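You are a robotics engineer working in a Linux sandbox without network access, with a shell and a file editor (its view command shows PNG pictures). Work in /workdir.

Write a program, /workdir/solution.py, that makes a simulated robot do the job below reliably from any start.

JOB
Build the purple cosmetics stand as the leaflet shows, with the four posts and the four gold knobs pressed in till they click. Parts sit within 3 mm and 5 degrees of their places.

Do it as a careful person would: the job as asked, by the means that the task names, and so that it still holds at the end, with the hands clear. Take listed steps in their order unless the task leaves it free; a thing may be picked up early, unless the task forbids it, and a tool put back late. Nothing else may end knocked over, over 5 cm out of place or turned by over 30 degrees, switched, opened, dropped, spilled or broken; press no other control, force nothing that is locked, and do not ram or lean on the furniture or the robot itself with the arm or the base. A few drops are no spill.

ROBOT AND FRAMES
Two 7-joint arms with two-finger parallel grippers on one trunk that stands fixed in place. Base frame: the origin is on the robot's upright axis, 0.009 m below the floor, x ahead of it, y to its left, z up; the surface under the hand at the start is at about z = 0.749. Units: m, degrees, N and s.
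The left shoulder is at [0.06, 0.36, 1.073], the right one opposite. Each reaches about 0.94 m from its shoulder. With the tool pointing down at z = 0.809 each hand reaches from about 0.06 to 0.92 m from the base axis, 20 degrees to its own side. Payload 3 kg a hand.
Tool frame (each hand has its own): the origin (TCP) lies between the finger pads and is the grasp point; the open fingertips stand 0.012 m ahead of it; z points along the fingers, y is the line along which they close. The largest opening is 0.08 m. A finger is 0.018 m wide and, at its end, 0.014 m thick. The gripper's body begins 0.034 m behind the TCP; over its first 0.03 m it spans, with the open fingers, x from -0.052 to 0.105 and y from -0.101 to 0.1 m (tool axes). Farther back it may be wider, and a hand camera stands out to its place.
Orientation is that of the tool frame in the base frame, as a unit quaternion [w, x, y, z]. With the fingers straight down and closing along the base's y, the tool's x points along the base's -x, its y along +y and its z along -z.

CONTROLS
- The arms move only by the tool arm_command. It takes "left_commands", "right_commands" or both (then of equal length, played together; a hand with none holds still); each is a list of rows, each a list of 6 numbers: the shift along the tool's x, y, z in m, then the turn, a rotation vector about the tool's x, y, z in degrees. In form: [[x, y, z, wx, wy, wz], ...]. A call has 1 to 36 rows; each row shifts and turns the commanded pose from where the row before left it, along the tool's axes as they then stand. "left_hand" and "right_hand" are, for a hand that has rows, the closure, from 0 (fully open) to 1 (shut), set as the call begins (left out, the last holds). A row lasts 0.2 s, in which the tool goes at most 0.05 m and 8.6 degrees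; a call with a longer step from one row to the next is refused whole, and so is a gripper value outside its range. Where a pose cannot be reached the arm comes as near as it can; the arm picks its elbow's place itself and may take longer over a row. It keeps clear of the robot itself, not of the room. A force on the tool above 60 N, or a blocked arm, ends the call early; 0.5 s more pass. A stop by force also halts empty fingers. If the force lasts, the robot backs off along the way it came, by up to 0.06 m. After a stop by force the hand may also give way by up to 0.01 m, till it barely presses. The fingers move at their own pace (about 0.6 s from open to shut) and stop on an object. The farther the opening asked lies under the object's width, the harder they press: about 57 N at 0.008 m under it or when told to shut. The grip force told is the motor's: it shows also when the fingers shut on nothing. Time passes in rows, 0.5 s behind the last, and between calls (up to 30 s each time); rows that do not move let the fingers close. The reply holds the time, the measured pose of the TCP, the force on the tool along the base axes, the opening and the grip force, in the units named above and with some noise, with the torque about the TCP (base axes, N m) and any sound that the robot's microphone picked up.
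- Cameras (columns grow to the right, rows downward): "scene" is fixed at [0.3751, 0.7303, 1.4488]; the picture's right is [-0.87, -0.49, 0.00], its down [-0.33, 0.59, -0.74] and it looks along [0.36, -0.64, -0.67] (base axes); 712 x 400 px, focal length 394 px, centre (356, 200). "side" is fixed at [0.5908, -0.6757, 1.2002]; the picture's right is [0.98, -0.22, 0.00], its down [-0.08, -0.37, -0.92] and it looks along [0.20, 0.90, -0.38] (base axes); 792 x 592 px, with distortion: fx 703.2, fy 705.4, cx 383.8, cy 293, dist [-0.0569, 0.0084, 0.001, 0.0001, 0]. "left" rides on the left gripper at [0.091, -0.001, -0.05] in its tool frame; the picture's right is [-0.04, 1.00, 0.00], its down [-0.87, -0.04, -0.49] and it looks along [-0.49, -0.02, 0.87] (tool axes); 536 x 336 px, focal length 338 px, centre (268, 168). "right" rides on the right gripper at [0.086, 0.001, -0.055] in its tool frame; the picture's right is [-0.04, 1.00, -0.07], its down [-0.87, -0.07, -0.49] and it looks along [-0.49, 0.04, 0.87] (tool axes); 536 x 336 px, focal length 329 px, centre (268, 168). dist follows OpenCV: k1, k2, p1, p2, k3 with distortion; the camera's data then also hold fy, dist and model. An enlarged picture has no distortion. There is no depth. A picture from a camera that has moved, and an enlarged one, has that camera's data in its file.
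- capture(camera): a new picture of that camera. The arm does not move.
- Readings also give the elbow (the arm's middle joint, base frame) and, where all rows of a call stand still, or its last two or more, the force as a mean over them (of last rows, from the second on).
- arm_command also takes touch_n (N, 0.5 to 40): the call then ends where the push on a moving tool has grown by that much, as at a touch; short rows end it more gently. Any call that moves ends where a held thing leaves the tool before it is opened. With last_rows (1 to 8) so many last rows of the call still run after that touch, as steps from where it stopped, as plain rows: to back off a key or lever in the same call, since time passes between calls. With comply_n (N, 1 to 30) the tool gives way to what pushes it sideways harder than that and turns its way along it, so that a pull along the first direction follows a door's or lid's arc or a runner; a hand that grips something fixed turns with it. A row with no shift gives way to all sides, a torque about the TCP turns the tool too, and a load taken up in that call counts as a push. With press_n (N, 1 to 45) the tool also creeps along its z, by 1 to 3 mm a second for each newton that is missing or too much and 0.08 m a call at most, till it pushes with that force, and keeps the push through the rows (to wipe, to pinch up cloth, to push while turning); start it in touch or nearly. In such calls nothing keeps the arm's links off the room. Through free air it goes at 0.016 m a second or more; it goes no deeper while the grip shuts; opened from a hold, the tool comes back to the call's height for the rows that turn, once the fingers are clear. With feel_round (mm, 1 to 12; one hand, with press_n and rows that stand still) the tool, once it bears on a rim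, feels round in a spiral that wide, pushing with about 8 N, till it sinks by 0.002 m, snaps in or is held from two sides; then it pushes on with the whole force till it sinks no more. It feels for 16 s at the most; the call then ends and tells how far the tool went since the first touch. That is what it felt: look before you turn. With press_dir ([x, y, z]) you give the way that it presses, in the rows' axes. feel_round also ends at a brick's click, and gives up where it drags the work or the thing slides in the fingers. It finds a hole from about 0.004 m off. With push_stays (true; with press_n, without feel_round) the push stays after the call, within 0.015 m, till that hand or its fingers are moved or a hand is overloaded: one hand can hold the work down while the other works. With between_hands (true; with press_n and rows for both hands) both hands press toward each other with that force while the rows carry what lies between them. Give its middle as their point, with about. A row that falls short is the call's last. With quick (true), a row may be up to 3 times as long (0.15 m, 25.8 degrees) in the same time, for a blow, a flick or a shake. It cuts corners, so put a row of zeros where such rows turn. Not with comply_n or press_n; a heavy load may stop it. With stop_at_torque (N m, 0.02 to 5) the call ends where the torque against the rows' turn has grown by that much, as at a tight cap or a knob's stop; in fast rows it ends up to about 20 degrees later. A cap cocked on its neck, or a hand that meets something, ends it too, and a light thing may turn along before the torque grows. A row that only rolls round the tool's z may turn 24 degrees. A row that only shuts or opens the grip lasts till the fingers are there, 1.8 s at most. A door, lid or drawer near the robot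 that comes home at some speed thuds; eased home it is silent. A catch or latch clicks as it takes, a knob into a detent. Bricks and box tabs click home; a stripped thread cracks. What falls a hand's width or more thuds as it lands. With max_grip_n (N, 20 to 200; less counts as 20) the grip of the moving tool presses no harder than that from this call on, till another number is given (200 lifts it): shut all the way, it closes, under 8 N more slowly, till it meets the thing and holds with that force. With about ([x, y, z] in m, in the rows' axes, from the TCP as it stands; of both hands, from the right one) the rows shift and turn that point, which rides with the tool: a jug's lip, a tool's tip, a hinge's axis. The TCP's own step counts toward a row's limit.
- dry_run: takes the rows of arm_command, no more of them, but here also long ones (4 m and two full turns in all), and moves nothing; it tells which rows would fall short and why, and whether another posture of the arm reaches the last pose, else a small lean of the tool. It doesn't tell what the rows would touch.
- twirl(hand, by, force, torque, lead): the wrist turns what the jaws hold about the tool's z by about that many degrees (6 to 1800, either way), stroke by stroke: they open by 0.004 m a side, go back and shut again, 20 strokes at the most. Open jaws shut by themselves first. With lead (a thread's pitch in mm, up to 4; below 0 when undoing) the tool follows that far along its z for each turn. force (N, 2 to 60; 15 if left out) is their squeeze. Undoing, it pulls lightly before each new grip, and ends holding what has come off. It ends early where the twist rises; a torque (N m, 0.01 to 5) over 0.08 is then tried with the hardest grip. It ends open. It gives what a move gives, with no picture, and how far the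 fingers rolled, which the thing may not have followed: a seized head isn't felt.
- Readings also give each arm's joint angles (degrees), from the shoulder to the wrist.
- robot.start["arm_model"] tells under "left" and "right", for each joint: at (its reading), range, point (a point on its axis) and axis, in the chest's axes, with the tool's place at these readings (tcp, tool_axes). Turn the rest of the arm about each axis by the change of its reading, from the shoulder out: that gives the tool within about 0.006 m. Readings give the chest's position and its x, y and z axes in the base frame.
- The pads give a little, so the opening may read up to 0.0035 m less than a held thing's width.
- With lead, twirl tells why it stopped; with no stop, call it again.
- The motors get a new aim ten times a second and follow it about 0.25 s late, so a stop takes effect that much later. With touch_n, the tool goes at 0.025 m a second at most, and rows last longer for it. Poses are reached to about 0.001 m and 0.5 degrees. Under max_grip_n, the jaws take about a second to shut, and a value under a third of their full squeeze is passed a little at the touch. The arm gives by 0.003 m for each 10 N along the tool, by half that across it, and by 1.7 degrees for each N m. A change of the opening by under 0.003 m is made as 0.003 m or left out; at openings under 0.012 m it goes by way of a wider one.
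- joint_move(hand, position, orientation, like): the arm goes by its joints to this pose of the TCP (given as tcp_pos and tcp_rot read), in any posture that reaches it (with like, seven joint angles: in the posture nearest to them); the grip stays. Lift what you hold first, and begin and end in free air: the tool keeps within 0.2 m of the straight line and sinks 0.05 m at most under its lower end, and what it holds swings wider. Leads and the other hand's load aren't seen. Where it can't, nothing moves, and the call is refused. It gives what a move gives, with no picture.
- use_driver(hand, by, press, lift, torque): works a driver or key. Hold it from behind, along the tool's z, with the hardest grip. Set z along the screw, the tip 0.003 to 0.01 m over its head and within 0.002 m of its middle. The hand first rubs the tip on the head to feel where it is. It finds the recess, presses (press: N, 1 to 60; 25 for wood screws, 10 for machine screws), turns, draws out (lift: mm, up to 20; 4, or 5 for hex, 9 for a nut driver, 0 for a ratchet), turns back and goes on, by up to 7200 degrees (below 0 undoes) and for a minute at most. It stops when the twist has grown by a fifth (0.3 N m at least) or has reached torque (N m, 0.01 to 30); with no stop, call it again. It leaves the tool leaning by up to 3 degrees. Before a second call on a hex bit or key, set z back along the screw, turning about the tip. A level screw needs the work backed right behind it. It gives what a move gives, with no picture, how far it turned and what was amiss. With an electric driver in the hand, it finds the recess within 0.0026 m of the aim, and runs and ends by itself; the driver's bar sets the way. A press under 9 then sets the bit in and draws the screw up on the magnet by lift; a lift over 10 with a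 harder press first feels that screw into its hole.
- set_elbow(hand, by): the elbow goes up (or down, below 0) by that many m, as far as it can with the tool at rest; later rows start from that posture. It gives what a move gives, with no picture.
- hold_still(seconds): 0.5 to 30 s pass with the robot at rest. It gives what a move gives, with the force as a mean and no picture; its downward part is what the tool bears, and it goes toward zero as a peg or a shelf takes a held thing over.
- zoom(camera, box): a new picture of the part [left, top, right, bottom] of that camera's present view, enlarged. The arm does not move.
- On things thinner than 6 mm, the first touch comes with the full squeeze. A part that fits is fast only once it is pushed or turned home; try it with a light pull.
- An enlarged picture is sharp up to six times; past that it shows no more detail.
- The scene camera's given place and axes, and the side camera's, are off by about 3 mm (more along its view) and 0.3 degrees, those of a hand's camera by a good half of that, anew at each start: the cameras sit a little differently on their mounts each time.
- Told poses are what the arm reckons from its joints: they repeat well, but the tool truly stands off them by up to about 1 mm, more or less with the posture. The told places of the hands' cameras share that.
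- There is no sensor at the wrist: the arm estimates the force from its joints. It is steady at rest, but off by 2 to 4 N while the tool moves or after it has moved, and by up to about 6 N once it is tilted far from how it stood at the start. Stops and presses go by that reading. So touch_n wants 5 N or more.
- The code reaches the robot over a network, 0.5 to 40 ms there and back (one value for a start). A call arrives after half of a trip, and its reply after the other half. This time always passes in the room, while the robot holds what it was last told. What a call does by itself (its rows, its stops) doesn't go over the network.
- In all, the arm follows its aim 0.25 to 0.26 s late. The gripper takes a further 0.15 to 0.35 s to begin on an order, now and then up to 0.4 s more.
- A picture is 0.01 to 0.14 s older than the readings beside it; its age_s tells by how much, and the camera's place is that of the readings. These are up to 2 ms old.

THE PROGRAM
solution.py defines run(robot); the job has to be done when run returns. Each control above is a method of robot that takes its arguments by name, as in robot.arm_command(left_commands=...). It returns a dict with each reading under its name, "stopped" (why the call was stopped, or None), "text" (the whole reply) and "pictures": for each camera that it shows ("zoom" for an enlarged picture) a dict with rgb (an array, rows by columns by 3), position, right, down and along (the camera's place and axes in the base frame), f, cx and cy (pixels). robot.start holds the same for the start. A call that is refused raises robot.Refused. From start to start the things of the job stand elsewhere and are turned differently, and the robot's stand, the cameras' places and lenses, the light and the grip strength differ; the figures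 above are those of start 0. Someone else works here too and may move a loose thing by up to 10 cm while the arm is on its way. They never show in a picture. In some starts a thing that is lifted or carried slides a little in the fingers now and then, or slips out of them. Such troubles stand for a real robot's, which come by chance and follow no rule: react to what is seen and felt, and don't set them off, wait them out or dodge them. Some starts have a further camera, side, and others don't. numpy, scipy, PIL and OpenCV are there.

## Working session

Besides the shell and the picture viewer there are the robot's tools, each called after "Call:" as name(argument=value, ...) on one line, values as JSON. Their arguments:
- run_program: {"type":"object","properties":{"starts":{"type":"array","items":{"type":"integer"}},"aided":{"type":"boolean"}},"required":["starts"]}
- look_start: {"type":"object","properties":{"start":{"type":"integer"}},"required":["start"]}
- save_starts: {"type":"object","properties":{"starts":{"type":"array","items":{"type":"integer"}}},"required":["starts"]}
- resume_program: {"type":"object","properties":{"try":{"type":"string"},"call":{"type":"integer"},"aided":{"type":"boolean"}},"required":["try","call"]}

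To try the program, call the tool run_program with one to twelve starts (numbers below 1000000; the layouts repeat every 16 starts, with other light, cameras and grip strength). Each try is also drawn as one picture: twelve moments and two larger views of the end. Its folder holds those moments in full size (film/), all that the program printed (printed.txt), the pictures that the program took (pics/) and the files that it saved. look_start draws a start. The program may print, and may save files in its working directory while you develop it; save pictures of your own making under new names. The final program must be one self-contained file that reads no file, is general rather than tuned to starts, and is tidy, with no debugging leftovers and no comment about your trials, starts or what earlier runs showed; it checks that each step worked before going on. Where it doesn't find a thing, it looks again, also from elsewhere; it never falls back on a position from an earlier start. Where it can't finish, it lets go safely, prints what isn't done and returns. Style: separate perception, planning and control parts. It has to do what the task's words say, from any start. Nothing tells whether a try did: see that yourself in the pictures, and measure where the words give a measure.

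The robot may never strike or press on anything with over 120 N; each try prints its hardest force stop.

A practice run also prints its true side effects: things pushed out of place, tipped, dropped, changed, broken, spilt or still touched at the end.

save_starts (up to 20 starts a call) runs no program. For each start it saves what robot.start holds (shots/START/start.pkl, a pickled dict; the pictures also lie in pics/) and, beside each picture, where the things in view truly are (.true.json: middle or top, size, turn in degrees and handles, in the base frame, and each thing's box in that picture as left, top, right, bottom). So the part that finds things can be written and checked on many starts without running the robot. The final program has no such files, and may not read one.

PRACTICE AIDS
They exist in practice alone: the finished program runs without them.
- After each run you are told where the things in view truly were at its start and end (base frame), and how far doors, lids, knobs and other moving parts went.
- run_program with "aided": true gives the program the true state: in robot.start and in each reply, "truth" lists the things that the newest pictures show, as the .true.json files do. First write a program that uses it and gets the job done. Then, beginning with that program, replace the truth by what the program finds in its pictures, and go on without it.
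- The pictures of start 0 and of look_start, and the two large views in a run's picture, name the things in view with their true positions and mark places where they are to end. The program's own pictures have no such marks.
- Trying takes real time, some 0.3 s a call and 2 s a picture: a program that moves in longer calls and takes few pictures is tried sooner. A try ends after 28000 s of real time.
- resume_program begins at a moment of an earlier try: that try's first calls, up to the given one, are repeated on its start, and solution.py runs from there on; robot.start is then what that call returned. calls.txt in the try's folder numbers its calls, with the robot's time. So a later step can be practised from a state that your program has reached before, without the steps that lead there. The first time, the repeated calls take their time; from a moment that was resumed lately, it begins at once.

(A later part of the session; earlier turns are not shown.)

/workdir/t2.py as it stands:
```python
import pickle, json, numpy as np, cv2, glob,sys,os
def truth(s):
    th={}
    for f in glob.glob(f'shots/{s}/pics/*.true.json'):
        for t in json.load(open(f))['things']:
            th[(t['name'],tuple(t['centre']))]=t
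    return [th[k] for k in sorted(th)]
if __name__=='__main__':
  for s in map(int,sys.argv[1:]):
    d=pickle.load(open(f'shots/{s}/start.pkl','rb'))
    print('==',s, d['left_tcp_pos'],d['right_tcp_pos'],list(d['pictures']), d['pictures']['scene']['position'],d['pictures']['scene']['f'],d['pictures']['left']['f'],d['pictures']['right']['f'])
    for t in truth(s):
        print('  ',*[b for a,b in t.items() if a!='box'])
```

View /tmp/m.png

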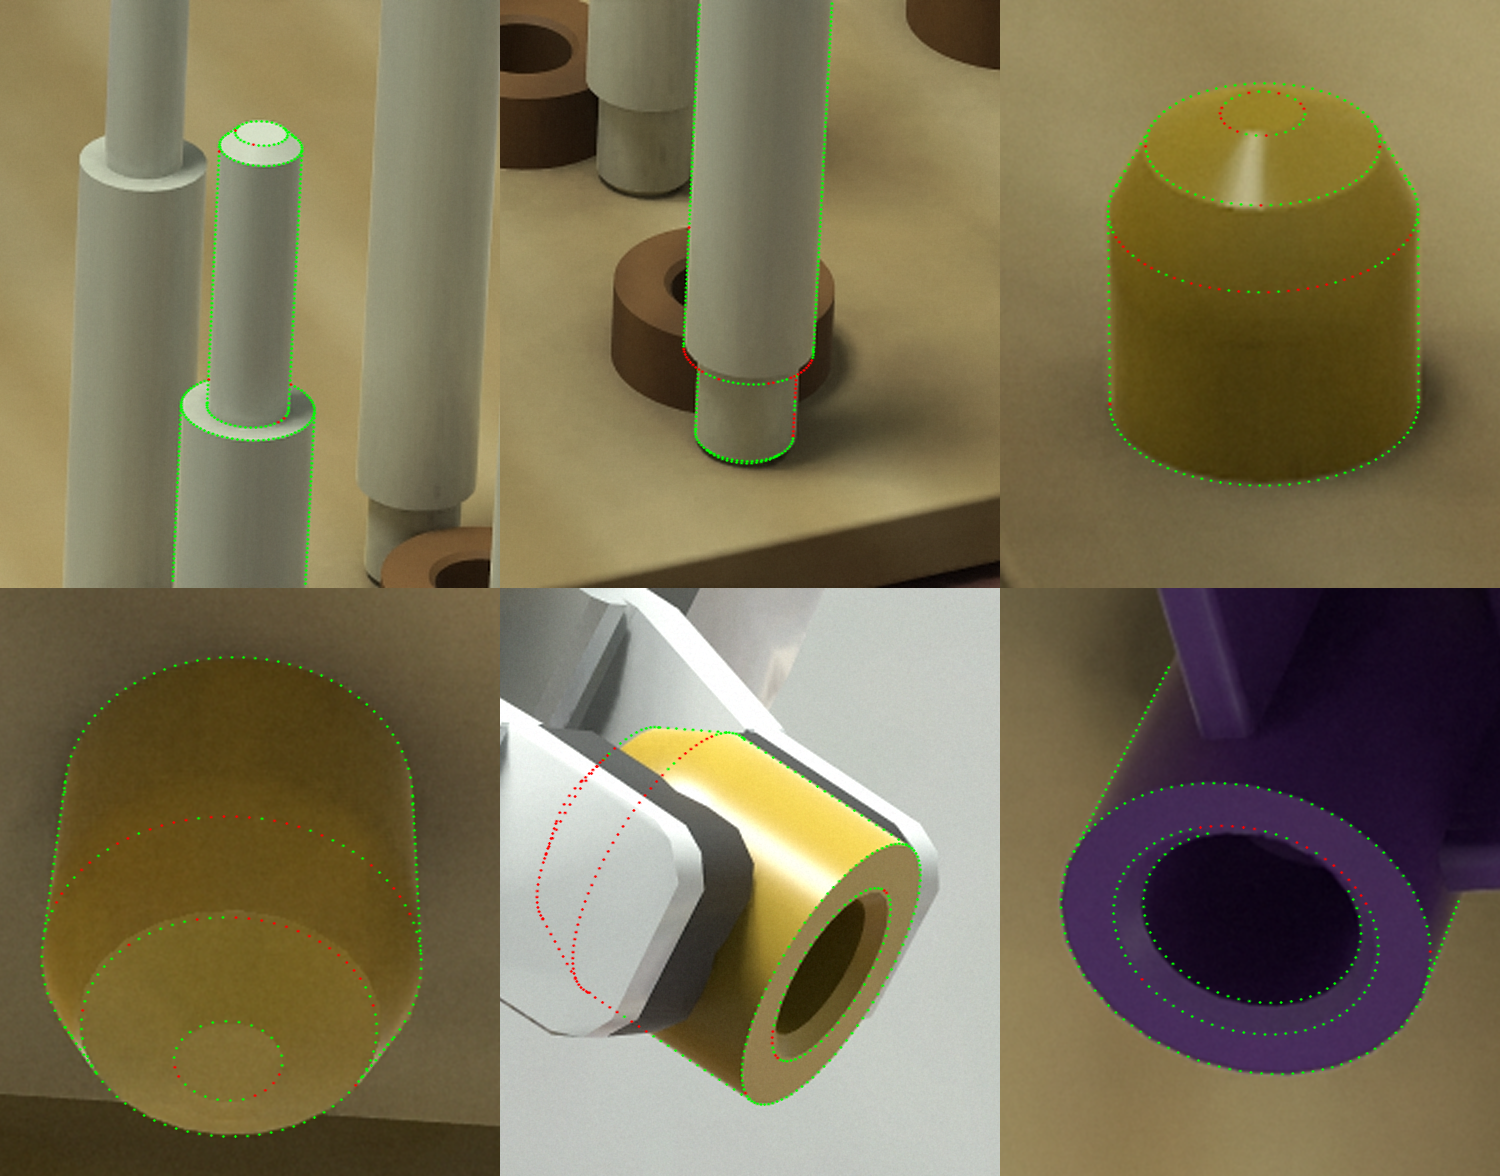

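View /tmp/m1.png

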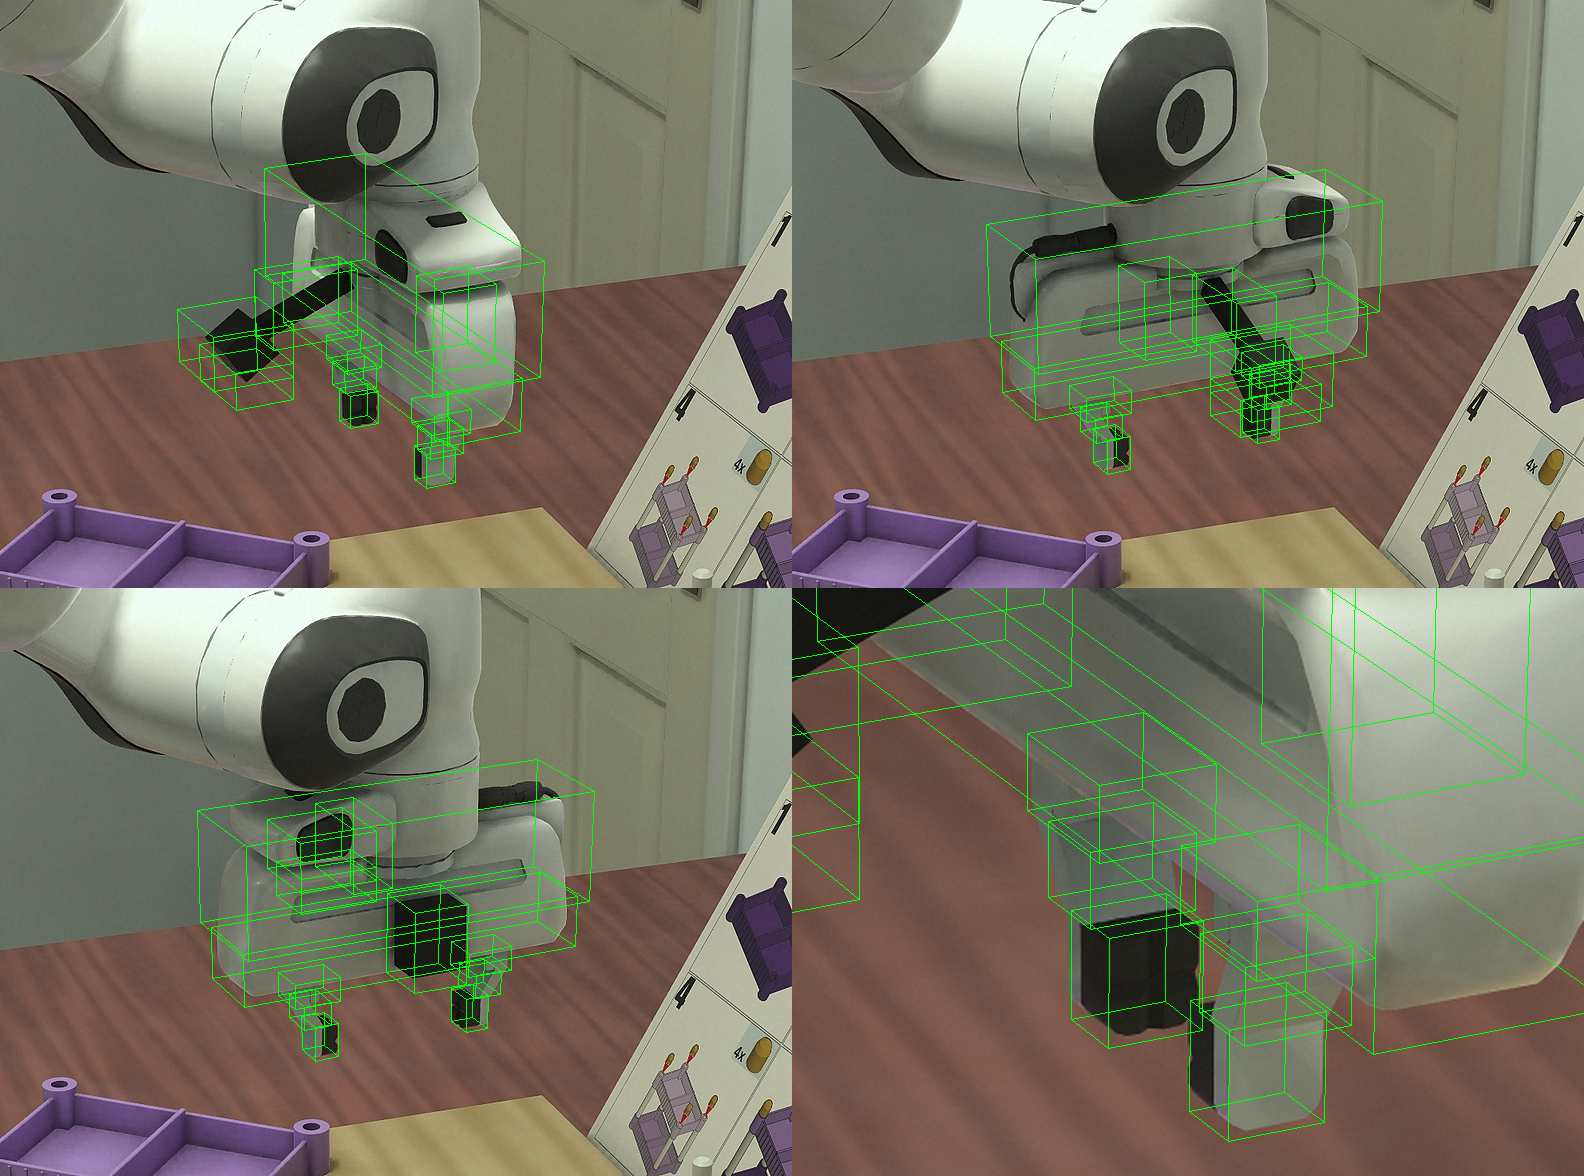

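```bash
cd /workdir && ls -la . src dev runs && cat src/a_geometry.py
```

```text
.:
total 52
drwxr-xr-x  8 agent agent 4096 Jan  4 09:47 .
drwxr-xr-x 22 root  root  4096 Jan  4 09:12 ..
drwxr-xr-x  2 agent agent 4096 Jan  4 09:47 dev
drwxr-xr-x  2 agent agent 4096 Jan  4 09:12 pics
drwxr-xr-x 10 agent agent 4096 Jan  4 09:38 runs
drwxr-xr-x 37 agent agent 4096 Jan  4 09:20 shots
-rw-r--r--  1 agent agent 5117 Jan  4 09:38 solution.py
drwxr-xr-x  2 agent agent 4096 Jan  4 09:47 src
drwxr-xr-x  3 agent agent 4096 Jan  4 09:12 start0
-rw-r--r--  1 agent agent  788 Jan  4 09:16 t1.py
-rw-r--r--  1 agent agent  653 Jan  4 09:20 t2.py
-rw-r--r--  1 agent agent  707 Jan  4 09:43 t3.py

dev:
total 52
drwxr-xr-x 2 agent agent 4096 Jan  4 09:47 .
drwxr-xr-x 8 agent agent 4096 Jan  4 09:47 ..
-rw-r--r-- 1 agent agent 3209 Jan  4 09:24 base0.py
-rw-r--r-- 1 agent agent 2291 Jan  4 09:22 e1.py
-rw-r--r-- 1 agent agent 2062 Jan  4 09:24 e2.py
-rw-r--r-- 1 agent agent  931 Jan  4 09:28 e3.py
-rw-r--r-- 1 agent agent 1486 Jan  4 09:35 e4.py
-rw-r--r-- 1 agent agent 1908 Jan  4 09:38 e5.py
-rw-r--r-- 1 agent agent  907 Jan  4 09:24 g1.py
-rw-r--r-- 1 agent agent 1623 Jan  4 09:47 g2.py
-rw-r--r-- 1 agent agent 1099 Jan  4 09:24 geo.py
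-rw-r--r-- 1 agent agent 1570 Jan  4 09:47 lib.py
-rw-r--r-- 1 agent agent  722 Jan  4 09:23 mont.py

runs:
total 40
drwxr-xr-x 10 agent agent 4096 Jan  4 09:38 .
drwxr-xr-x  8 agent agent 4096 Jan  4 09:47 ..
drwxr-xr-x  4 agent agent 4096 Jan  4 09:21 003_start0
drwxr-xr-x  4 agent agent 4096 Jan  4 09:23 004_start14
drwxr-xr-x  4 agent agent 4096 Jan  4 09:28 005_start12
drwxr-xr-x  4 agent agent 4096 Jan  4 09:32 006_start12
drwxr-xr-x  4 agent agent 4096 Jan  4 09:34 007_start12
drwxr-xr-x  4 agent agent 4096 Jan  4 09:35 008_start12
drwxr-xr-x  4 agent agent 4096 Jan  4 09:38 009_start12
drwxr-xr-x  4 agent agent 4096 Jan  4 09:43 010_start12

src:
total 32
drwxr-xr-x 2 agent agent  4096 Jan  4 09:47 .
drwxr-xr-x 8 agent agent  4096 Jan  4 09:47 ..
-rw-r--r-- 1 agent agent 10968 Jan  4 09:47 a_geometry.py
-rw-r--r-- 1 agent agent 10998 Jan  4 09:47 b_fit.py
"""Builds the cosmetics stand: four posts into the dark shelf, the light shelf on them, four knobs on top.

Geometry    poses, and solid models of the parts and of the hand
Perception  finds those models in the pictures and fits them to the edges there
Planning    chooses arms, grasps, viewpoints, places and paths that are in reach and clear
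Control     moves the arms, grips, presses and takes pictures
Task        the leaflet's steps, each checked and tried again if it went wrong

Lengths are in metres, except in the models' tables (mm). A pose is a 4 x 4 matrix in the base frame.
"""
from dataclasses import dataclass, field, replace
from functools import cached_property, lru_cache
from itertools import product

import cv2
import numpy as np
from scipy import ndimage
from scipy.spatial.transform import Rotation

# ======================================================================================================
# Geometry
# ======================================================================================================

MM = 0.001
DEG = np.pi / 180
X, Y, Z = np.eye(3)


def norm(v):
    return np.linalg.norm(v, axis=-1)


def unit(v):
    return v / np.maximum(norm(v), 1e-12)[..., None]


def heading(angle):
    """The level unit vector(s) at this angle from the x axis."""
    return np.stack([np.cos(angle), np.sin(angle), np.zeros_like(angle)], -1)


def bearing(v):
    return np.arctan2(v[..., 1], v[..., 0])


def wrap(angle):
    return (angle + np.pi) % (2 * np.pi) - np.pi


def grid(*axes):
    return np.stack(np.meshgrid(*axes, indexing="ij"), -1).reshape(-1, len(axes)).astype(float)


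def span(half, step):
    n = int(half / step + 1e-6)
    return np.arange(-n, n + 1) * step


def shift(v):
    v = np.asarray(v, float)
    pose = np.tile(np.eye(4), v.shape[:-1] + (1, 1))
    pose[..., :3, 3] = v
    return pose


def turn(axis, angle=1.0):
    """Pose(s) turned by the rotation vector axis * angle."""
    v = np.asarray(angle, float)[..., None] * axis
    pose = np.tile(np.eye(4), v.shape[:-1] + (1, 1))
    pose[..., :3, :3] = Rotation.from_rotvec(v.reshape(-1, 3)).as_matrix().reshape(v.shape[:-1] + (3, 3))
    return pose


def rotvec(pose):
    return Rotation.from_matrix(pose[..., :3, :3]).as_rotvec()


def swing(a, b):
    """The shortest rotation vector that takes unit vector a to b."""
    axis = np.cross(a, b)
    return unit(axis) * np.arctan2(norm(axis), np.sum(a * b, -1))[..., None]


def about(point, pose):
    return shift(point) @ pose @ shift(-point)


def inverse(pose):
    return np.linalg.inv(pose)


def origin(pose):
    return pose[..., :3, 3]


def apply(pose, points):
    """Points through one pose, or (n, 3) points through each of many."""
    moved = np.asarray(points) @ np.swapaxes(pose[..., :3, :3], -1, -2)
    return moved + (origin(pose) if pose.ndim == 2 else origin(pose)[..., None, :])


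def line(a, b, spacing):
    n = max(1, int(round(norm(b - a) / spacing)))
    return a + (np.arange(n)[:, None] + 0.5) / n * (b - a)


def spokes(radius, spacing):
    n = max(8, int(2 * np.pi * radius / spacing))
    return heading(np.arange(n) * 2 * np.pi / n)


def segment_distance(a, b, points):
    """Distances (m, n) from m segments a-b to n points."""
    along, offset = (b - a)[:, None], points - a[:, None]
    t = np.clip(np.sum(offset * along, -1) / np.sum(along * along, -1), 0, 1)
    return norm(offset - t[..., None] * along)


class Shape:
    """A solid made of boxes and of turned pieces whose axes run along z.

    turned: (x, y, [(radius, z), ...] from the foot up);  boxes: (x0, x1, y0, y1, z0, z1);
    holes: (x, y, (radius, z) of the mouth, (radius, z) where the bore begins).
    """

    def __init__(self, name, colour=None, turned=(), boxes=(), holes=()):
        self.name, self.colour = name, colour
        self.boxes = np.reshape(boxes, (-1, 3, 2)) * MM
        self.rims = np.reshape([(x, y, *p) for x, y, profile in turned for p in profile], (-1, 4)) * MM
        self.cones = np.reshape([(x, y, *a, *b) for x, y, profile in turned
                                 for a, b in zip(profile, profile[1:]) if b[1] > a[1]], (-1, 6)) * MM
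        self.holes = np.reshape([(x, y, *mouth, *bore) for x, y, mouth, bore in holes], (-1, 6)) * MM

    @cached_property
    def skin(self):
        """Points all over the surface."""
        points = []
        for x, y, r0, z0, r1, z1 in self.cones:
            for t in np.linspace(0, 1, int((z1 - z0) / 0.01) + 2):
                points.append((x, y, z0 + t * (z1 - z0)) + (r0 + t * (r1 - r0)) * spokes(r0, 0.008))
        for box in self.boxes:
            block = grid(*[np.linspace(a, b, int((b - a) / 0.012) + 2) for a, b in box])
            points.append(block[np.isclose(block[..., None], box).any((1, 2))])
        return np.unique(np.concatenate(points), axis=0)

    @cached_property
    def middle(self):
        return Z * (self.skin[:, 2].min() + self.skin[:, 2].max()) / 2

    def distance(self, points):
        """About how far points lie outside the solid (below 0: inside)."""
        x, y, z = np.moveaxis(points, -1, 0)
        gaps = [[np.abs(v - (a + b) / 2) - (b - a) / 2 for v, (a, b) in zip((x, y, z), box.tolist())]
                for box in self.boxes]
        gaps += [[np.hypot(x - cx, y - cy) - max(r0, r1), np.abs(z - (z0 + z1) / 2) - (z1 - z0) / 2]
                 for cx, cy, r0, z0, r1, z1 in self.cones.tolist()]
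        return np.min([np.sqrt(sum(np.maximum(g, 0) ** 2 for g in gap)) + np.minimum(np.max(gap, 0), 0)
                       for gap in gaps], 0)

    def blocks(self, eye, points, slack=0.08 * MM):
        """Whether the solid, shrunk by slack, lies between the eye and each point."""
        ray = points - eye
        ray = np.where(np.abs(ray) < 1e-9, 1e-9, ray)[:, None]
        ends = [(self.boxes[..., k] + s - eye) / ray for k, s in enumerate((slack, -slack))]
        in_box = np.maximum(np.minimum(*ends).max(-1), 0) < np.minimum(np.maximum(*ends).min(-1), 1)
        x, y, r0, z0, r1, z1 = self.cones.T
        dx, dy, dz = np.moveaxis(ray, -1, 0)
        ends = (z0 + slack - eye[2]) / dz, (z1 - slack - eye[2]) / dz
        first, last = np.maximum(np.minimum(*ends), 0), np.minimum(np.maximum(*ends), 1)
        slope = (r1 - r0) / (z1 - z0)
        ex, ey, er = eye[0] - x, eye[1] - y, r0 - slack + slope * (eye[2] - z0)
        a, b = dx ** 2 + dy ** 2 - (slope * dz) ** 2, ex * dx + ey * dy - er * slope * dz
        nearest = np.clip(-b / np.where(np.abs(a) < 1e-12, 1e-12, a), first, last)
        depth = np.min([a * t * t + 2 * b * t for t in (first, nearest, last)], 0) + ex ** 2 + ey ** 2 - er ** 2
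        return in_box.any(1) | ((first < last) & (depth < 0)).any(1)

    def edges(self, eye, spacing, with_boxes):
        """Points and tangents of the edges and outlines that face the eye, hidden ones too."""
        pieces = []
        for x, y, r, z in np.concatenate([self.rims, self.holes[:, :4]]):
            out = spokes(r, spacing)
            pieces.append(((x, y, z) + r * out, np.cross(Z, out)))
        for x, y, mouth, level, r, z in self.holes:
            out = spokes(r, spacing)
            ray = eye - (x, y, z) - r * out
            through = norm((r * out + ray * (level - z) / ray[:, 2:])[:, :2]) < mouth - 0.5 * MM
            if z != level:
                pieces.append(((x, y, z) + r * out[through], np.cross(Z, out[through])))
        segments = []
        for x, y, r0, z0, r1, z1 in self.cones:
            to_eye = eye - (x, y, z0)
            cosine = (r0 + (r1 - r0) / (z1 - z0) * to_eye[2]) / max(norm(to_eye[:2]), 1e-9)
            if abs(cosine) < 1:
                for out in heading(bearing(to_eye) + np.arccos(cosine) * np.array([-1, 1])):
                    segments.append(((x, y, z0) + r0 * out, (x, y, z1) + r1 * out))
        for box in self.boxes if with_boxes else ():
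            corners = grid(*box)
            segments += [(corners[i], corners[i + k]) for i in range(8) for k in (2, 4)
                         if not i & k and norm(corners[i + k] - corners[i]) > 0.03]
        for a, b in segments:
            points = line(a, b, spacing)
            pieces.append((points, np.tile(unit(b - a), (len(points), 1))))
        return [np.concatenate(column) for column in zip(*pieces)]


@dataclass(eq=False)
class Body:
    """A shape at a pose and size."""
    shape: Shape
    pose: np.ndarray
    scale: float = 1.0

    def at(self, local):
        return apply(self.pose, np.asarray(local) * self.scale)

    def local(self, points):
        return (points - origin(self.pose)) @ self.pose[:3, :3] / self.scale

    def moved(self, motion):
        return replace(self, pose=motion @ self.pose)

    def blocks(self, eye, points, slack=0.08 * MM):
        return self.shape.blocks(self.local(eye), self.local(points), slack)

    def distance(self, points):
        return self.shape.distance(self.local(points)) * self.scale

    @property
    def centre(self):
        return self.at(self.shape.middle)

    @property
    def axis(self):
        return self.pose[:3, 2]

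    @property
    def tilt(self):
        return np.arccos(np.clip(self.axis[2], -1, 1))

    @property
    def skin(self):
        return self.at(self.shape.skin)


# The kit at its usual size; the size at hand is measured.
CORNERS = [(94, 56), (-94, 56), (-94, -56), (94, -56)]
POST_PROFILE = [(5.8, 0), (6.8, 1), (6.8, 15), (9, 15), (9, 106), (5.5, 106), (5.5, 146), (3.5, 148)]
KNOB_PROFILE = [(11, 0), (11, 16), (8.3, 21.5), (3, 24)]
SOCKET_PROFILE = [(12, 0), (12, 32)]
TRAY = [(-84, 84, 54, 58, 0, 27), (-84, 84, -58, -54, 0, 27), (92, 96, -46, 46, 0, 27),
        (-96, -92, -46, 46, 0, 27), (-2, 2, -56, 56, 0, 27), (-92, 92, -54, 54, 0, 4)]
POST_SEAT, SHELF_SEAT, KNOB_SEAT = 17, 123, 155

POST = Shape("post", "white", turned=[(0, 0, POST_PROFILE)])
KNOB = Shape("knob", "gold", turned=[(0, 0, KNOB_PROFILE)], holes=[(0, 0, (7.3, 0), (5.8, 1.5))])
BOTTOM = Shape("bottom shelf", "purple", [(x, y, SOCKET_PROFILE) for x, y in CORNERS], TRAY,
               [(x, y, (8.6, 32), (7.1, 30.5)) for x, y in CORNERS])
TOP = Shape("top shelf", "purple", [(x, y, SOCKET_PROFILE) for x, y in CORNERS], TRAY,
            [(x, y, (6, 32), (6, 32)) for x, y in CORNERS])


@lru_cache(maxsize=None)
def hand_shape(opening_mm):
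    """The gripper with its camera, in the tool frame."""
    half = opening_mm / 2
    finger = [(9, 0, 14, -8, 12), (10, 5, 21, -22, -8), (11, 0, 27, -36, -22)]
    boxes = [(-w, w, *sorted((s * (half + a), s * (half + b))), z0, z1)
             for w, a, b, z0, z1 in finger for s in (-1, 1)]
    boxes += [(-22, 22, -102, 102, -64, -34), (-32, 32, -104, 104, -128, -64), (-53, -20, -16, 16, -84, -38),
              (74, 108, -24, 24, -62, -41), (74, 120, -24, 24, -84, -54), (30, 80, -12, 12, -104, -66)]
    return Shape("hand", boxes=boxes, turned=[(0, 0, [(48, -280), (48, -128)])])


def hand(pose, opening):
    return Body(hand_shape(round(opening / MM)), pose)
```

```bash
cd /workdir && cat src/b_fit.py && cat dev/lib.py dev/base0.py dev/mont.py dev/t2.py
```

```text
# ======================================================================================================
# Perception: pictures, and fitting a model to their edges
# ======================================================================================================

def ramp(value, low, high):
    return np.clip((value - low) / (high - low), 0, 1)


def sample(image, pixels):
    flat = pixels.reshape(-1, 2).astype(np.float32)
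    rows = np.pad(flat, ((0, -len(flat) % 512 or 512), (0, 0))).reshape(-1, 512, 2)
    values = cv2.remap(image, rows, None, cv2.INTER_LINEAR, borderMode=cv2.BORDER_REPLICATE)
    return values.reshape((-1,) + image.shape[2:])[:len(flat)].reshape(pixels.shape[:-1] + image.shape[2:])


def slopes(image):
    return [cv2.Sobel(image, cv2.CV_32F, *order, scale=1 / 8) for order in ((1, 0), (0, 1))]


@dataclass(eq=False)
class View:
    """A picture with its camera (x right, y down, z along), and the robot's parts that may hide things in it."""
    source: str
    rgb: np.ndarray
    pose: np.ndarray
    f: float
    middle: np.ndarray
    screens: list = field(default_factory=list)
    maps: dict = field(default_factory=dict)

    @property
    def eye(self):
        return origin(self.pose)

    def moved(self, motion):
        return replace(self, pose=motion @ self.pose)

    def project(self, points):
        q = (points - self.eye) @ self.pose[:3, :3]
        return self.middle + self.f * q[..., :2] / np.maximum(q[..., 2:], 1e-4)

    def pixel_size(self, points):
        return np.maximum((points - self.eye) @ self.pose[:3, 2], 0.03) / self.f

    def frames(self, pixels, border=3):
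        return np.all((pixels > border) & (pixels < np.array(self.rgb.shape[1::-1]) - 1 - border), -1)

    def shows(self, points, others=()):
        """Which points are in the picture and hidden neither by the robot nor by the other bodies."""
        seen = self.frames(self.project(points))
        for bodies, slack in ((self.screens, -2 * MM), (others, -0.3 * MM)):
            for body in bodies:
                seen[seen] = ~body.blocks(self.eye, points[seen], slack)
        return seen

    def kept(self, key, make):
        if key not in self.maps:
            self.maps[key] = make()
        return self.maps[key]

    def blurred(self, sigma):
        return self.kept(sigma, lambda: cv2.GaussianBlur(self.rgb.astype(np.float32), (0, 0), sigma))

    def likeness(self, colour):
        """How much each pixel has this colour, 0 to 1; wide enough for any colour cast."""
        def make():
            r, g, b = np.moveaxis(np.log(self.blurred(0.8) + 6), -1, 0)
            if colour == "purple":
                return ramp(b - g, 0.12, 0.3) * ramp(r - g, -0.02, 0.1) * ramp(b - r, -0.25, -0.08)
            if colour == "gold":
                return ramp(g - b, 0.4, 0.75) * ramp(r - g, 0.62, 0.45) * ramp(r - g, -0.08, 0.04)
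            if colour == "white":
                return ramp(np.abs(r - b - 0.07), 0.32, 0.17) * ramp(np.abs(g - (r + b) / 2), 0.2, 0.12) \
                    * ramp(g, 3.8, 4.2)
            return ramp(g - np.percentile(g, 85), -0.6, -0.15) * ramp(r - b, 0.15, 0.3)
        return self.kept(colour, make)

    def edge_field(self, colour, sigma):
        """Per pixel: the edge direction as (cos 2a, sin 2a), and the way out of the colour; both fade with contrast."""
        def make():
            image = self.blurred(sigma)
            gx, gy = [g * sigma / (image.mean(-1, keepdims=True) + 30) for g in slopes(image)]
            xx, yy, xy = [cv2.GaussianBlur(p.sum(-1), (0, 0), 0.7 * sigma) for p in (gx * gx, gy * gy, gx * gy)]
            total = xx + yy + 0.02 ** 2
            cx, cy = [-g * sigma for g in slopes(cv2.GaussianBlur(self.likeness(colour), (0, 0), sigma))]
            size = np.hypot(cx, cy) + 0.15
            return np.dstack([(xx - yy) / total, 2 * xy / total, cx / size, cy / size]).astype(np.float32)
        return self.kept((colour, sigma), make)


def octave(pixels):
    """The blur, out of a few, that suits a detail of so many pixels."""
    return float(0.8 * 1.5 ** np.clip(np.round(np.log(pixels / 0.8) / np.log(1.5)), 0, 7))


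@dataclass
class Outline:
    """The edges of a body that a view should show."""
    view: View
    local: np.ndarray      # points on the body
    normal: np.ndarray     # across the edge in the picture; outward where it is the body's outline
    outer: np.ndarray      # whether it is
    found: np.ndarray = None      # the pixel where an edge was found
    strength: np.ndarray = None   # how clear that edge is, 0 to 1


def outline(body, view, others=(), gap=4):
    """The visible edges, a point about every gap pixels. The trays' rounded walls count only from afar."""
    size = view.pixel_size(body.centre)
    eye = body.local(view.eye)
    local, tangent = body.shape.edges(eye, max(gap * size, 0.7 * MM), gap * size > 3.5 * MM)
    seen = view.frames(view.project(body.at(local)))
    local, tangent = local[seen], tangent[seen]
    lifted = local + 2.5 * MM * unit(eye - local)
    seen = ~body.shape.blocks(eye, lifted) & view.shows(body.at(lifted), others)
    sunk = body.shape.distance(local) < -1.2 * MM
    seen &= sunk | ~body.shape.blocks(eye, local)
    local, tangent = local[seen], tangent[seen]
    across = unit(np.cross(local - eye, tangent)) * max(1.5 * size, 0.6 * MM)
    ahead, behind = [body.shape.blocks(eye, eye + 3 * (local + s * across - eye), 0) for s in (1, -1)]
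    across[ahead] *= -1
    normal = unit(view.project(body.at(local + tangent * MM)) - view.project(body.at(local)))[:, ::-1] * (1, -1)
    side = np.sum(normal * (view.project(body.at(local + across)) - view.project(body.at(local))), -1)
    return Outline(view, local, normal * np.sign(side)[:, None], ahead != behind)


def search(body, views, offsets, step, others=()):
    """Tries the body at all offsets, which lie step apart. Returns it at the best, and how well it matches there."""
    total, count = np.zeros(len(offsets)), 20
    for view in views:
        pixels = step / view.pixel_size(body.centre)
        edge = outline(body, view, others, gap=max(3, 1.3 * pixels))
        nx, ny = edge.normal.T
        wanted = np.stack([nx * nx - ny * ny, 2 * nx * ny, nx * edge.outer, ny * edge.outer], -1)
        wanted[~edge.outer] *= 0.6
        pixel = view.project(body.at(edge.local) + offsets[:, None])
        seen = sample(view.edge_field(body.shape.colour, octave(0.5 * pixels)), pixel)
        total += np.einsum("onk,nk,on->o", seen, wanted, view.frames(pixel))
        count += len(nx)
    return body.moved(shift(offsets[total.argmax()])), total.max() / count


def trace(body, view, reach, others=()):
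    """Looks across each edge of the body, reach to either side, for the edge in the picture."""
    edge = outline(body, view, others)
    points = body.at(edge.local)
    pixel = view.project(points)
    half = max(2.5, reach / view.pixel_size(points.mean(0) if len(points) else body.centre))
    sigma, step = octave(half / 7), half / 8
    across = pixel[:, None] + (np.arange(-12, 13) * step)[:, None] * edge.normal[:, None]
    along = edge.normal[:, None, ::-1] * (1, -1) * 1.2 * sigma
    before, on, after = [sample(view.blurred(sigma), across + k * along) for k in (-1, 0, 1)]
    level = on.mean((1, 2))[:, None] + 30
    slope = norm(np.gradient(before + on + after, axis=1)) / 3 / step * sigma / level
    sideways = norm(after - before) / 2.4 / level
    clear = slope ** 2 / (slope ** 2 + 4 * sideways ** 2 + 0.012 ** 2)
    like = sample(view.likeness(body.shape.colour), across)
    leaves = (like[:, :-6] - like[:, 6:]) * edge.outer[:, None]
    peak = (slope[:, 3:-3] >= slope[:, 2:-4]) & (slope[:, 3:-3] > slope[:, 4:-2])
    merit = peak * (np.sqrt(slope) * clear)[:, 3:-3] * np.exp(leaves - (np.arange(-9, 10) / 7) ** 2)
    i, k = np.arange(len(pixel)), merit.argmax(1) + 3
    a, b, c = slope[i, k - 1], slope[i, k], slope[i, k + 1]
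    offset = (k - 12 + np.clip((c - a) / np.maximum(4 * b - 2 * a - 2 * c, 1e-9), -0.5, 0.5)) * step
    edge.found = pixel + offset[:, None] * edge.normal
    edge.strength = clear[i, k] * peak.any(1)
    return edge


def misfit(body, edge):
    """How far (m) each found edge lies from the model's, the way a point must go to close that, and pixel sizes."""
    view, points = edge.view, body.at(edge.local)
    pixel, size = view.project(points), view.pixel_size(points)
    depthwise = -np.sum(edge.normal * (pixel - view.middle), -1) / view.f
    way = np.column_stack([edge.normal, depthwise]) @ view.pose[:3, :3].T
    return np.sum(edge.normal * (edge.found - pixel), -1) * size, way, size


def freedom(level=0.01, height=0.01, tilt=20 * DEG, yaw=20 * DEG, scale=1e-6):
    """How far a fit may be expected to shift, turn and resize a body."""
    return np.array([level, level, height, tilt, tilt, yaw, scale])


def adjusted(body, change, pivot):
    grown = replace(body, scale=body.scale * (1 + change[6]))
    return grown.moved(shift(change[:3]) @ about(pivot, turn(change[3:6]))
                       @ shift(change[6] * (origin(body.pose) - pivot)))


@dataclass
class Fit:
    body: Body
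    edges: list

    @cached_property
    def agreement(self):
        """Per view and edge point, whether the picture has a clear edge just there."""
        result = []
        for edge in self.edges:
            error, _, size = misfit(self.body, edge)
            result.append(edge.strength * (np.abs(error) < np.maximum(0.9 * size, 0.35 * MM)))
        return result

    @property
    def quality(self):
        """The share of the expected edges that are there; the outline counts double."""
        weights = [1 + edge.outer for edge in self.edges]
        return sum(a @ w for a, w in zip(self.agreement, weights)) / (sum(w.sum() for w in weights) + 10)


def refine(body, views, free, reach=0.003, others=()):
    """Draws the body onto the edges in the views, looking in ever narrower bands."""
    start, change, edges = body, np.zeros(7), []
    for band in np.geomspace(reach, 0.6 * MM, 5):
        edges = [trace(body, view, band, others) for view in views]
        error, way, size = [np.concatenate(c) for c in zip(*[misfit(body, edge) for edge in edges])]
        strength = np.concatenate([edge.strength for edge in edges])
        arm = body.at(np.concatenate([edge.local for edge in edges])) - body.centre
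        jacobian = np.column_stack([way, np.cross(arm, way), np.sum(arm * way, -1)])
        step = np.zeros(7)
        for tolerance in (0.8, 0.5, 0.3, 0.2, 0.2):
            left = (error - jacobian @ step) / np.maximum(tolerance * band, 0.6 * size)
            weight = strength / (1 + left ** 2) ** 2 / (size + 0.3 * MM) ** 2
            step = np.linalg.solve(jacobian.T * weight @ jacobian + np.diag(free ** -2.0),
                                   jacobian.T @ (weight * error) - change / free ** 2)
        change = change + step
        body = adjusted(start, change, start.centre)
    return Fit(body, edges)
import glob,sys,types,pickle,os
import numpy as np, cv2
np.set_printoptions(precision=4,suppress=True,linewidth=200)
S=types.ModuleType('S'); sys.modules['S']=S
_src=''.join(open(f).read() for f in sorted(glob.glob('/workdir/src/[a-y]_*.py')))
open('/tmp/S_%d.py'%os.getpid(),'w').write(_src)
exec(compile(_src,'/tmp/S_%d.py'%os.getpid(),'exec'),S.__dict__)
globals().update({k:v for k,v in S.__dict__.items() if not k.startswith('__')})
from mont import mont
def mkview(p,src='x'):
    T=np.eye(4); T[:3,:3]=Rotation.from_matrix(np.array([p['right'],p['down'],p['along']]).T).as_matrix(); T[:3,3]=p['position']
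    return View(src,p['rgb'],T,p['f'],np.array([p['cx'],p['cy']])-.5)
def tcp(st,h):
    q=st[h+'_tcp_rot']; T=shift(st[h+'_tcp_pos']); T[:3,:3]=Rotation.from_quat([*q[1:],q[0]]).as_matrix(); return T
def dots(im,uv,col,k=1,r=12):
    for u in uv:
        if abs(u).max()<1e4: cv2.circle(im,(int(((u[0]+.5)*k-.5)*16),int(((u[1]+.5)*k-.5)*16)),r,col,-1,cv2.LINE_AA,4)
def overlay(v,bodies,k=1,others=()):
    im=cv2.resize(v.rgb[...,::-1],None,fx=k,fy=k,interpolation=cv2.INTER_CUBIC)
    for b in bodies:
        e=outline(b,v,others); uv=v.project(b.at(e.local)); dots(im,uv[e.outer],(0,255,0),k); dots(im,uv[~e.outer],(255,255,0),k)
    return im
def showfit(fit,k=1):
    out=[]
    for e,a in zip(fit.edges,fit.agreement):
        im=cv2.resize(e.view.rgb[...,::-1],None,fx=k,fy=k,interpolation=cv2.INTER_CUBIC); uv=e.view.project(fit.body.at(e.local))
        dots(im,uv[a>.4],(0,255,0),k); dots(im,uv[a<=.4],(0,0,255),k); out.append(im)
    return out
import numpy as np, cv2, json, pickle
from scipy.spatial.transform import Rotation as Rot
UP=np.array([0,0,1.])
def quat(q): return Rot.from_quat([q[1],q[2],q[3],q[0]]).as_matrix()
def tool(yaw=0,lean=0,roll=0):
    return Rot.from_euler('z',yaw,degrees=True).as_matrix()@np.diag([-1.,1,-1])@Rot.from_euler('YX',[lean,roll],degrees=True).as_matrix()
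SKIP=('text','pictures','truth','chest position','chest axes','arm_model')
class B:
    def __init__(s,robot): s.r=robot; s.last=robot.start; s.n=0; s.shots=[]
    def pose(s,h): return np.array(s.last[h+'_tcp_pos']),quat(s.last[h+'_tcp_rot'])
    def show(s,h,tag=''):
        L=s.last; known=('tcp_pos','tcp_rot','wrist_force','mean force','ft_torque','gripper_width','grasp_force','joint angles','elbow')
        ex={k:v for k,v in L.items() if k not in SKIP and k!='t' and k.split('_',1)[-1] not in known and 'allow' not in k and v is not None}
        print(tag,L['t'],L[h+'_tcp_pos'],'F',L.get(h+'_mean force',L[h+'_wrist_force']),'T',L[h+'_ft_torque'],'w',L[h+'_gripper_width'],L[h+'_grasp_force'],ex or '')
    def cmd(s,h,rows,grip=None,**kw):
        a={h+'_commands':[list(map(float,r)) for r in rows]}
        if grip is not None: a[h+'_hand']=float(np.clip(1-grip/0.08,0,1))
        s.last=s.r.arm_command(**a,**kw); return s.last
    def go(s,h,p,R=None,step=0.04,turn=8,grip=None,still=0,**kw):
        p0,R0=s.pose(h); p=np.array(p,float)
        if R is None: R=R0
        w=Rot.from_matrix(R0.T@R).as_rotvec()
        n=int(max(1,np.ceil(np.linalg.norm(p-p0)/step),np.ceil(np.degrees(np.linalg.norm(w))/turn)))
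        rows=[]
        for i in range(n):
            Ri=R0@Rot.from_rotvec(w*i/n).as_matrix()
            rows.append([*(Ri.T@(p-p0)/n),*np.degrees(w/n)])
        rows+=[[0]*6]*still
        for i in range(0,len(rows),36): s.cmd(h,rows[i:i+36],grip,**kw)
        return s.last
    def grip(s,h,w,**kw): return s.cmd(h,[[0]*6],w,**kw)
    def cap(s,c,tag=''):
        r=s.r.capture(camera=c); p=r['pictures'][c]; s.truth=r.get('truth'); s.keep(c,p,tag); return p
    def keep(s,c,p,tag):
        s.shots.append(dict(p,cam=c,tag=tag,state={k:v for k,v in s.last.items() if k not in SKIP},truth=s.truth))
        cv2.imwrite(f'v{len(s.shots)-1:03d}_{c}_{tag}.png',p['rgb'][:,:,::-1])
    def camera(s,c):
        p=s.r.start['pictures'][c]
        C=np.array(p['position']);A=np.array([p['right'],p['down'],p['along']])
        if c in('left','right'):
            p0=np.array(s.r.start[c+'_tcp_pos']);R0=quat(s.r.start[c+'_tcp_rot']); p1,R1=s.pose(c)
            C=p1+R1@R0.T@(C-p0); A=A@R0@R1.T
        return C,A,p
    def zoom(s,c,X,rad,tag=''):
        C,A,p=s.camera(c); q=A@(np.array(X)-C); u=p['cx']+p['f']*q[0]/q[2]; v=p['cy']+p['f']*q[1]/q[2]; r=p['f']*rad/q[2]
        H,W=p['rgb'].shape[:2]
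        box=[int(max(0,u-r)),int(max(0,v-r)),int(min(W,u+r)),int(min(H,v+r))]
        try: r=s.r.zoom(camera=c,box=box)
        except s.r.Refused as e: print('refused',box,e); return
        s.truth=r.get('truth'); p=r['pictures']['zoom']; s.keep(c,p,tag); return p
    def dump(s): pickle.dump(s.shots,open('shots.pkl','wb'))
    def things(s,name,src=None): return [t for t in (src or s.r.start['truth']) if t['name']==name]
import sys,cv2,numpy as np,glob,os
def mont(files,cols,w,out='/tmp/m.png'):
    ims=[]
    for f in files:
        i=cv2.imread(f) if isinstance(f,str) else f
        i=cv2.resize(i,(w,int(i.shape[0]*w/i.shape[1])),interpolation=cv2.INTER_AREA)
        if isinstance(f,str): cv2.putText(i,os.path.basename(f)[:-4],(3,12),0,0.45,(0,255,0),1)
        ims.append(i)
    rows=[]
    for k in range(0,len(ims),cols):
        r=ims[k:k+cols]; H=max(i.shape[0] for i in r)
        r=[np.pad(i,((0,H-i.shape[0]),(0,0),(0,0))) for i in r]+[np.zeros((H,w,3),np.uint8)]*(cols-len(r))
        rows.append(np.hstack(r))
    cv2.imwrite(out,np.vstack(rows))
if __name__=='__main__': mont(sys.argv[3:],int(sys.argv[1]),int(sys.argv[2]))cat: dev/t2.py: No such file or directory
```

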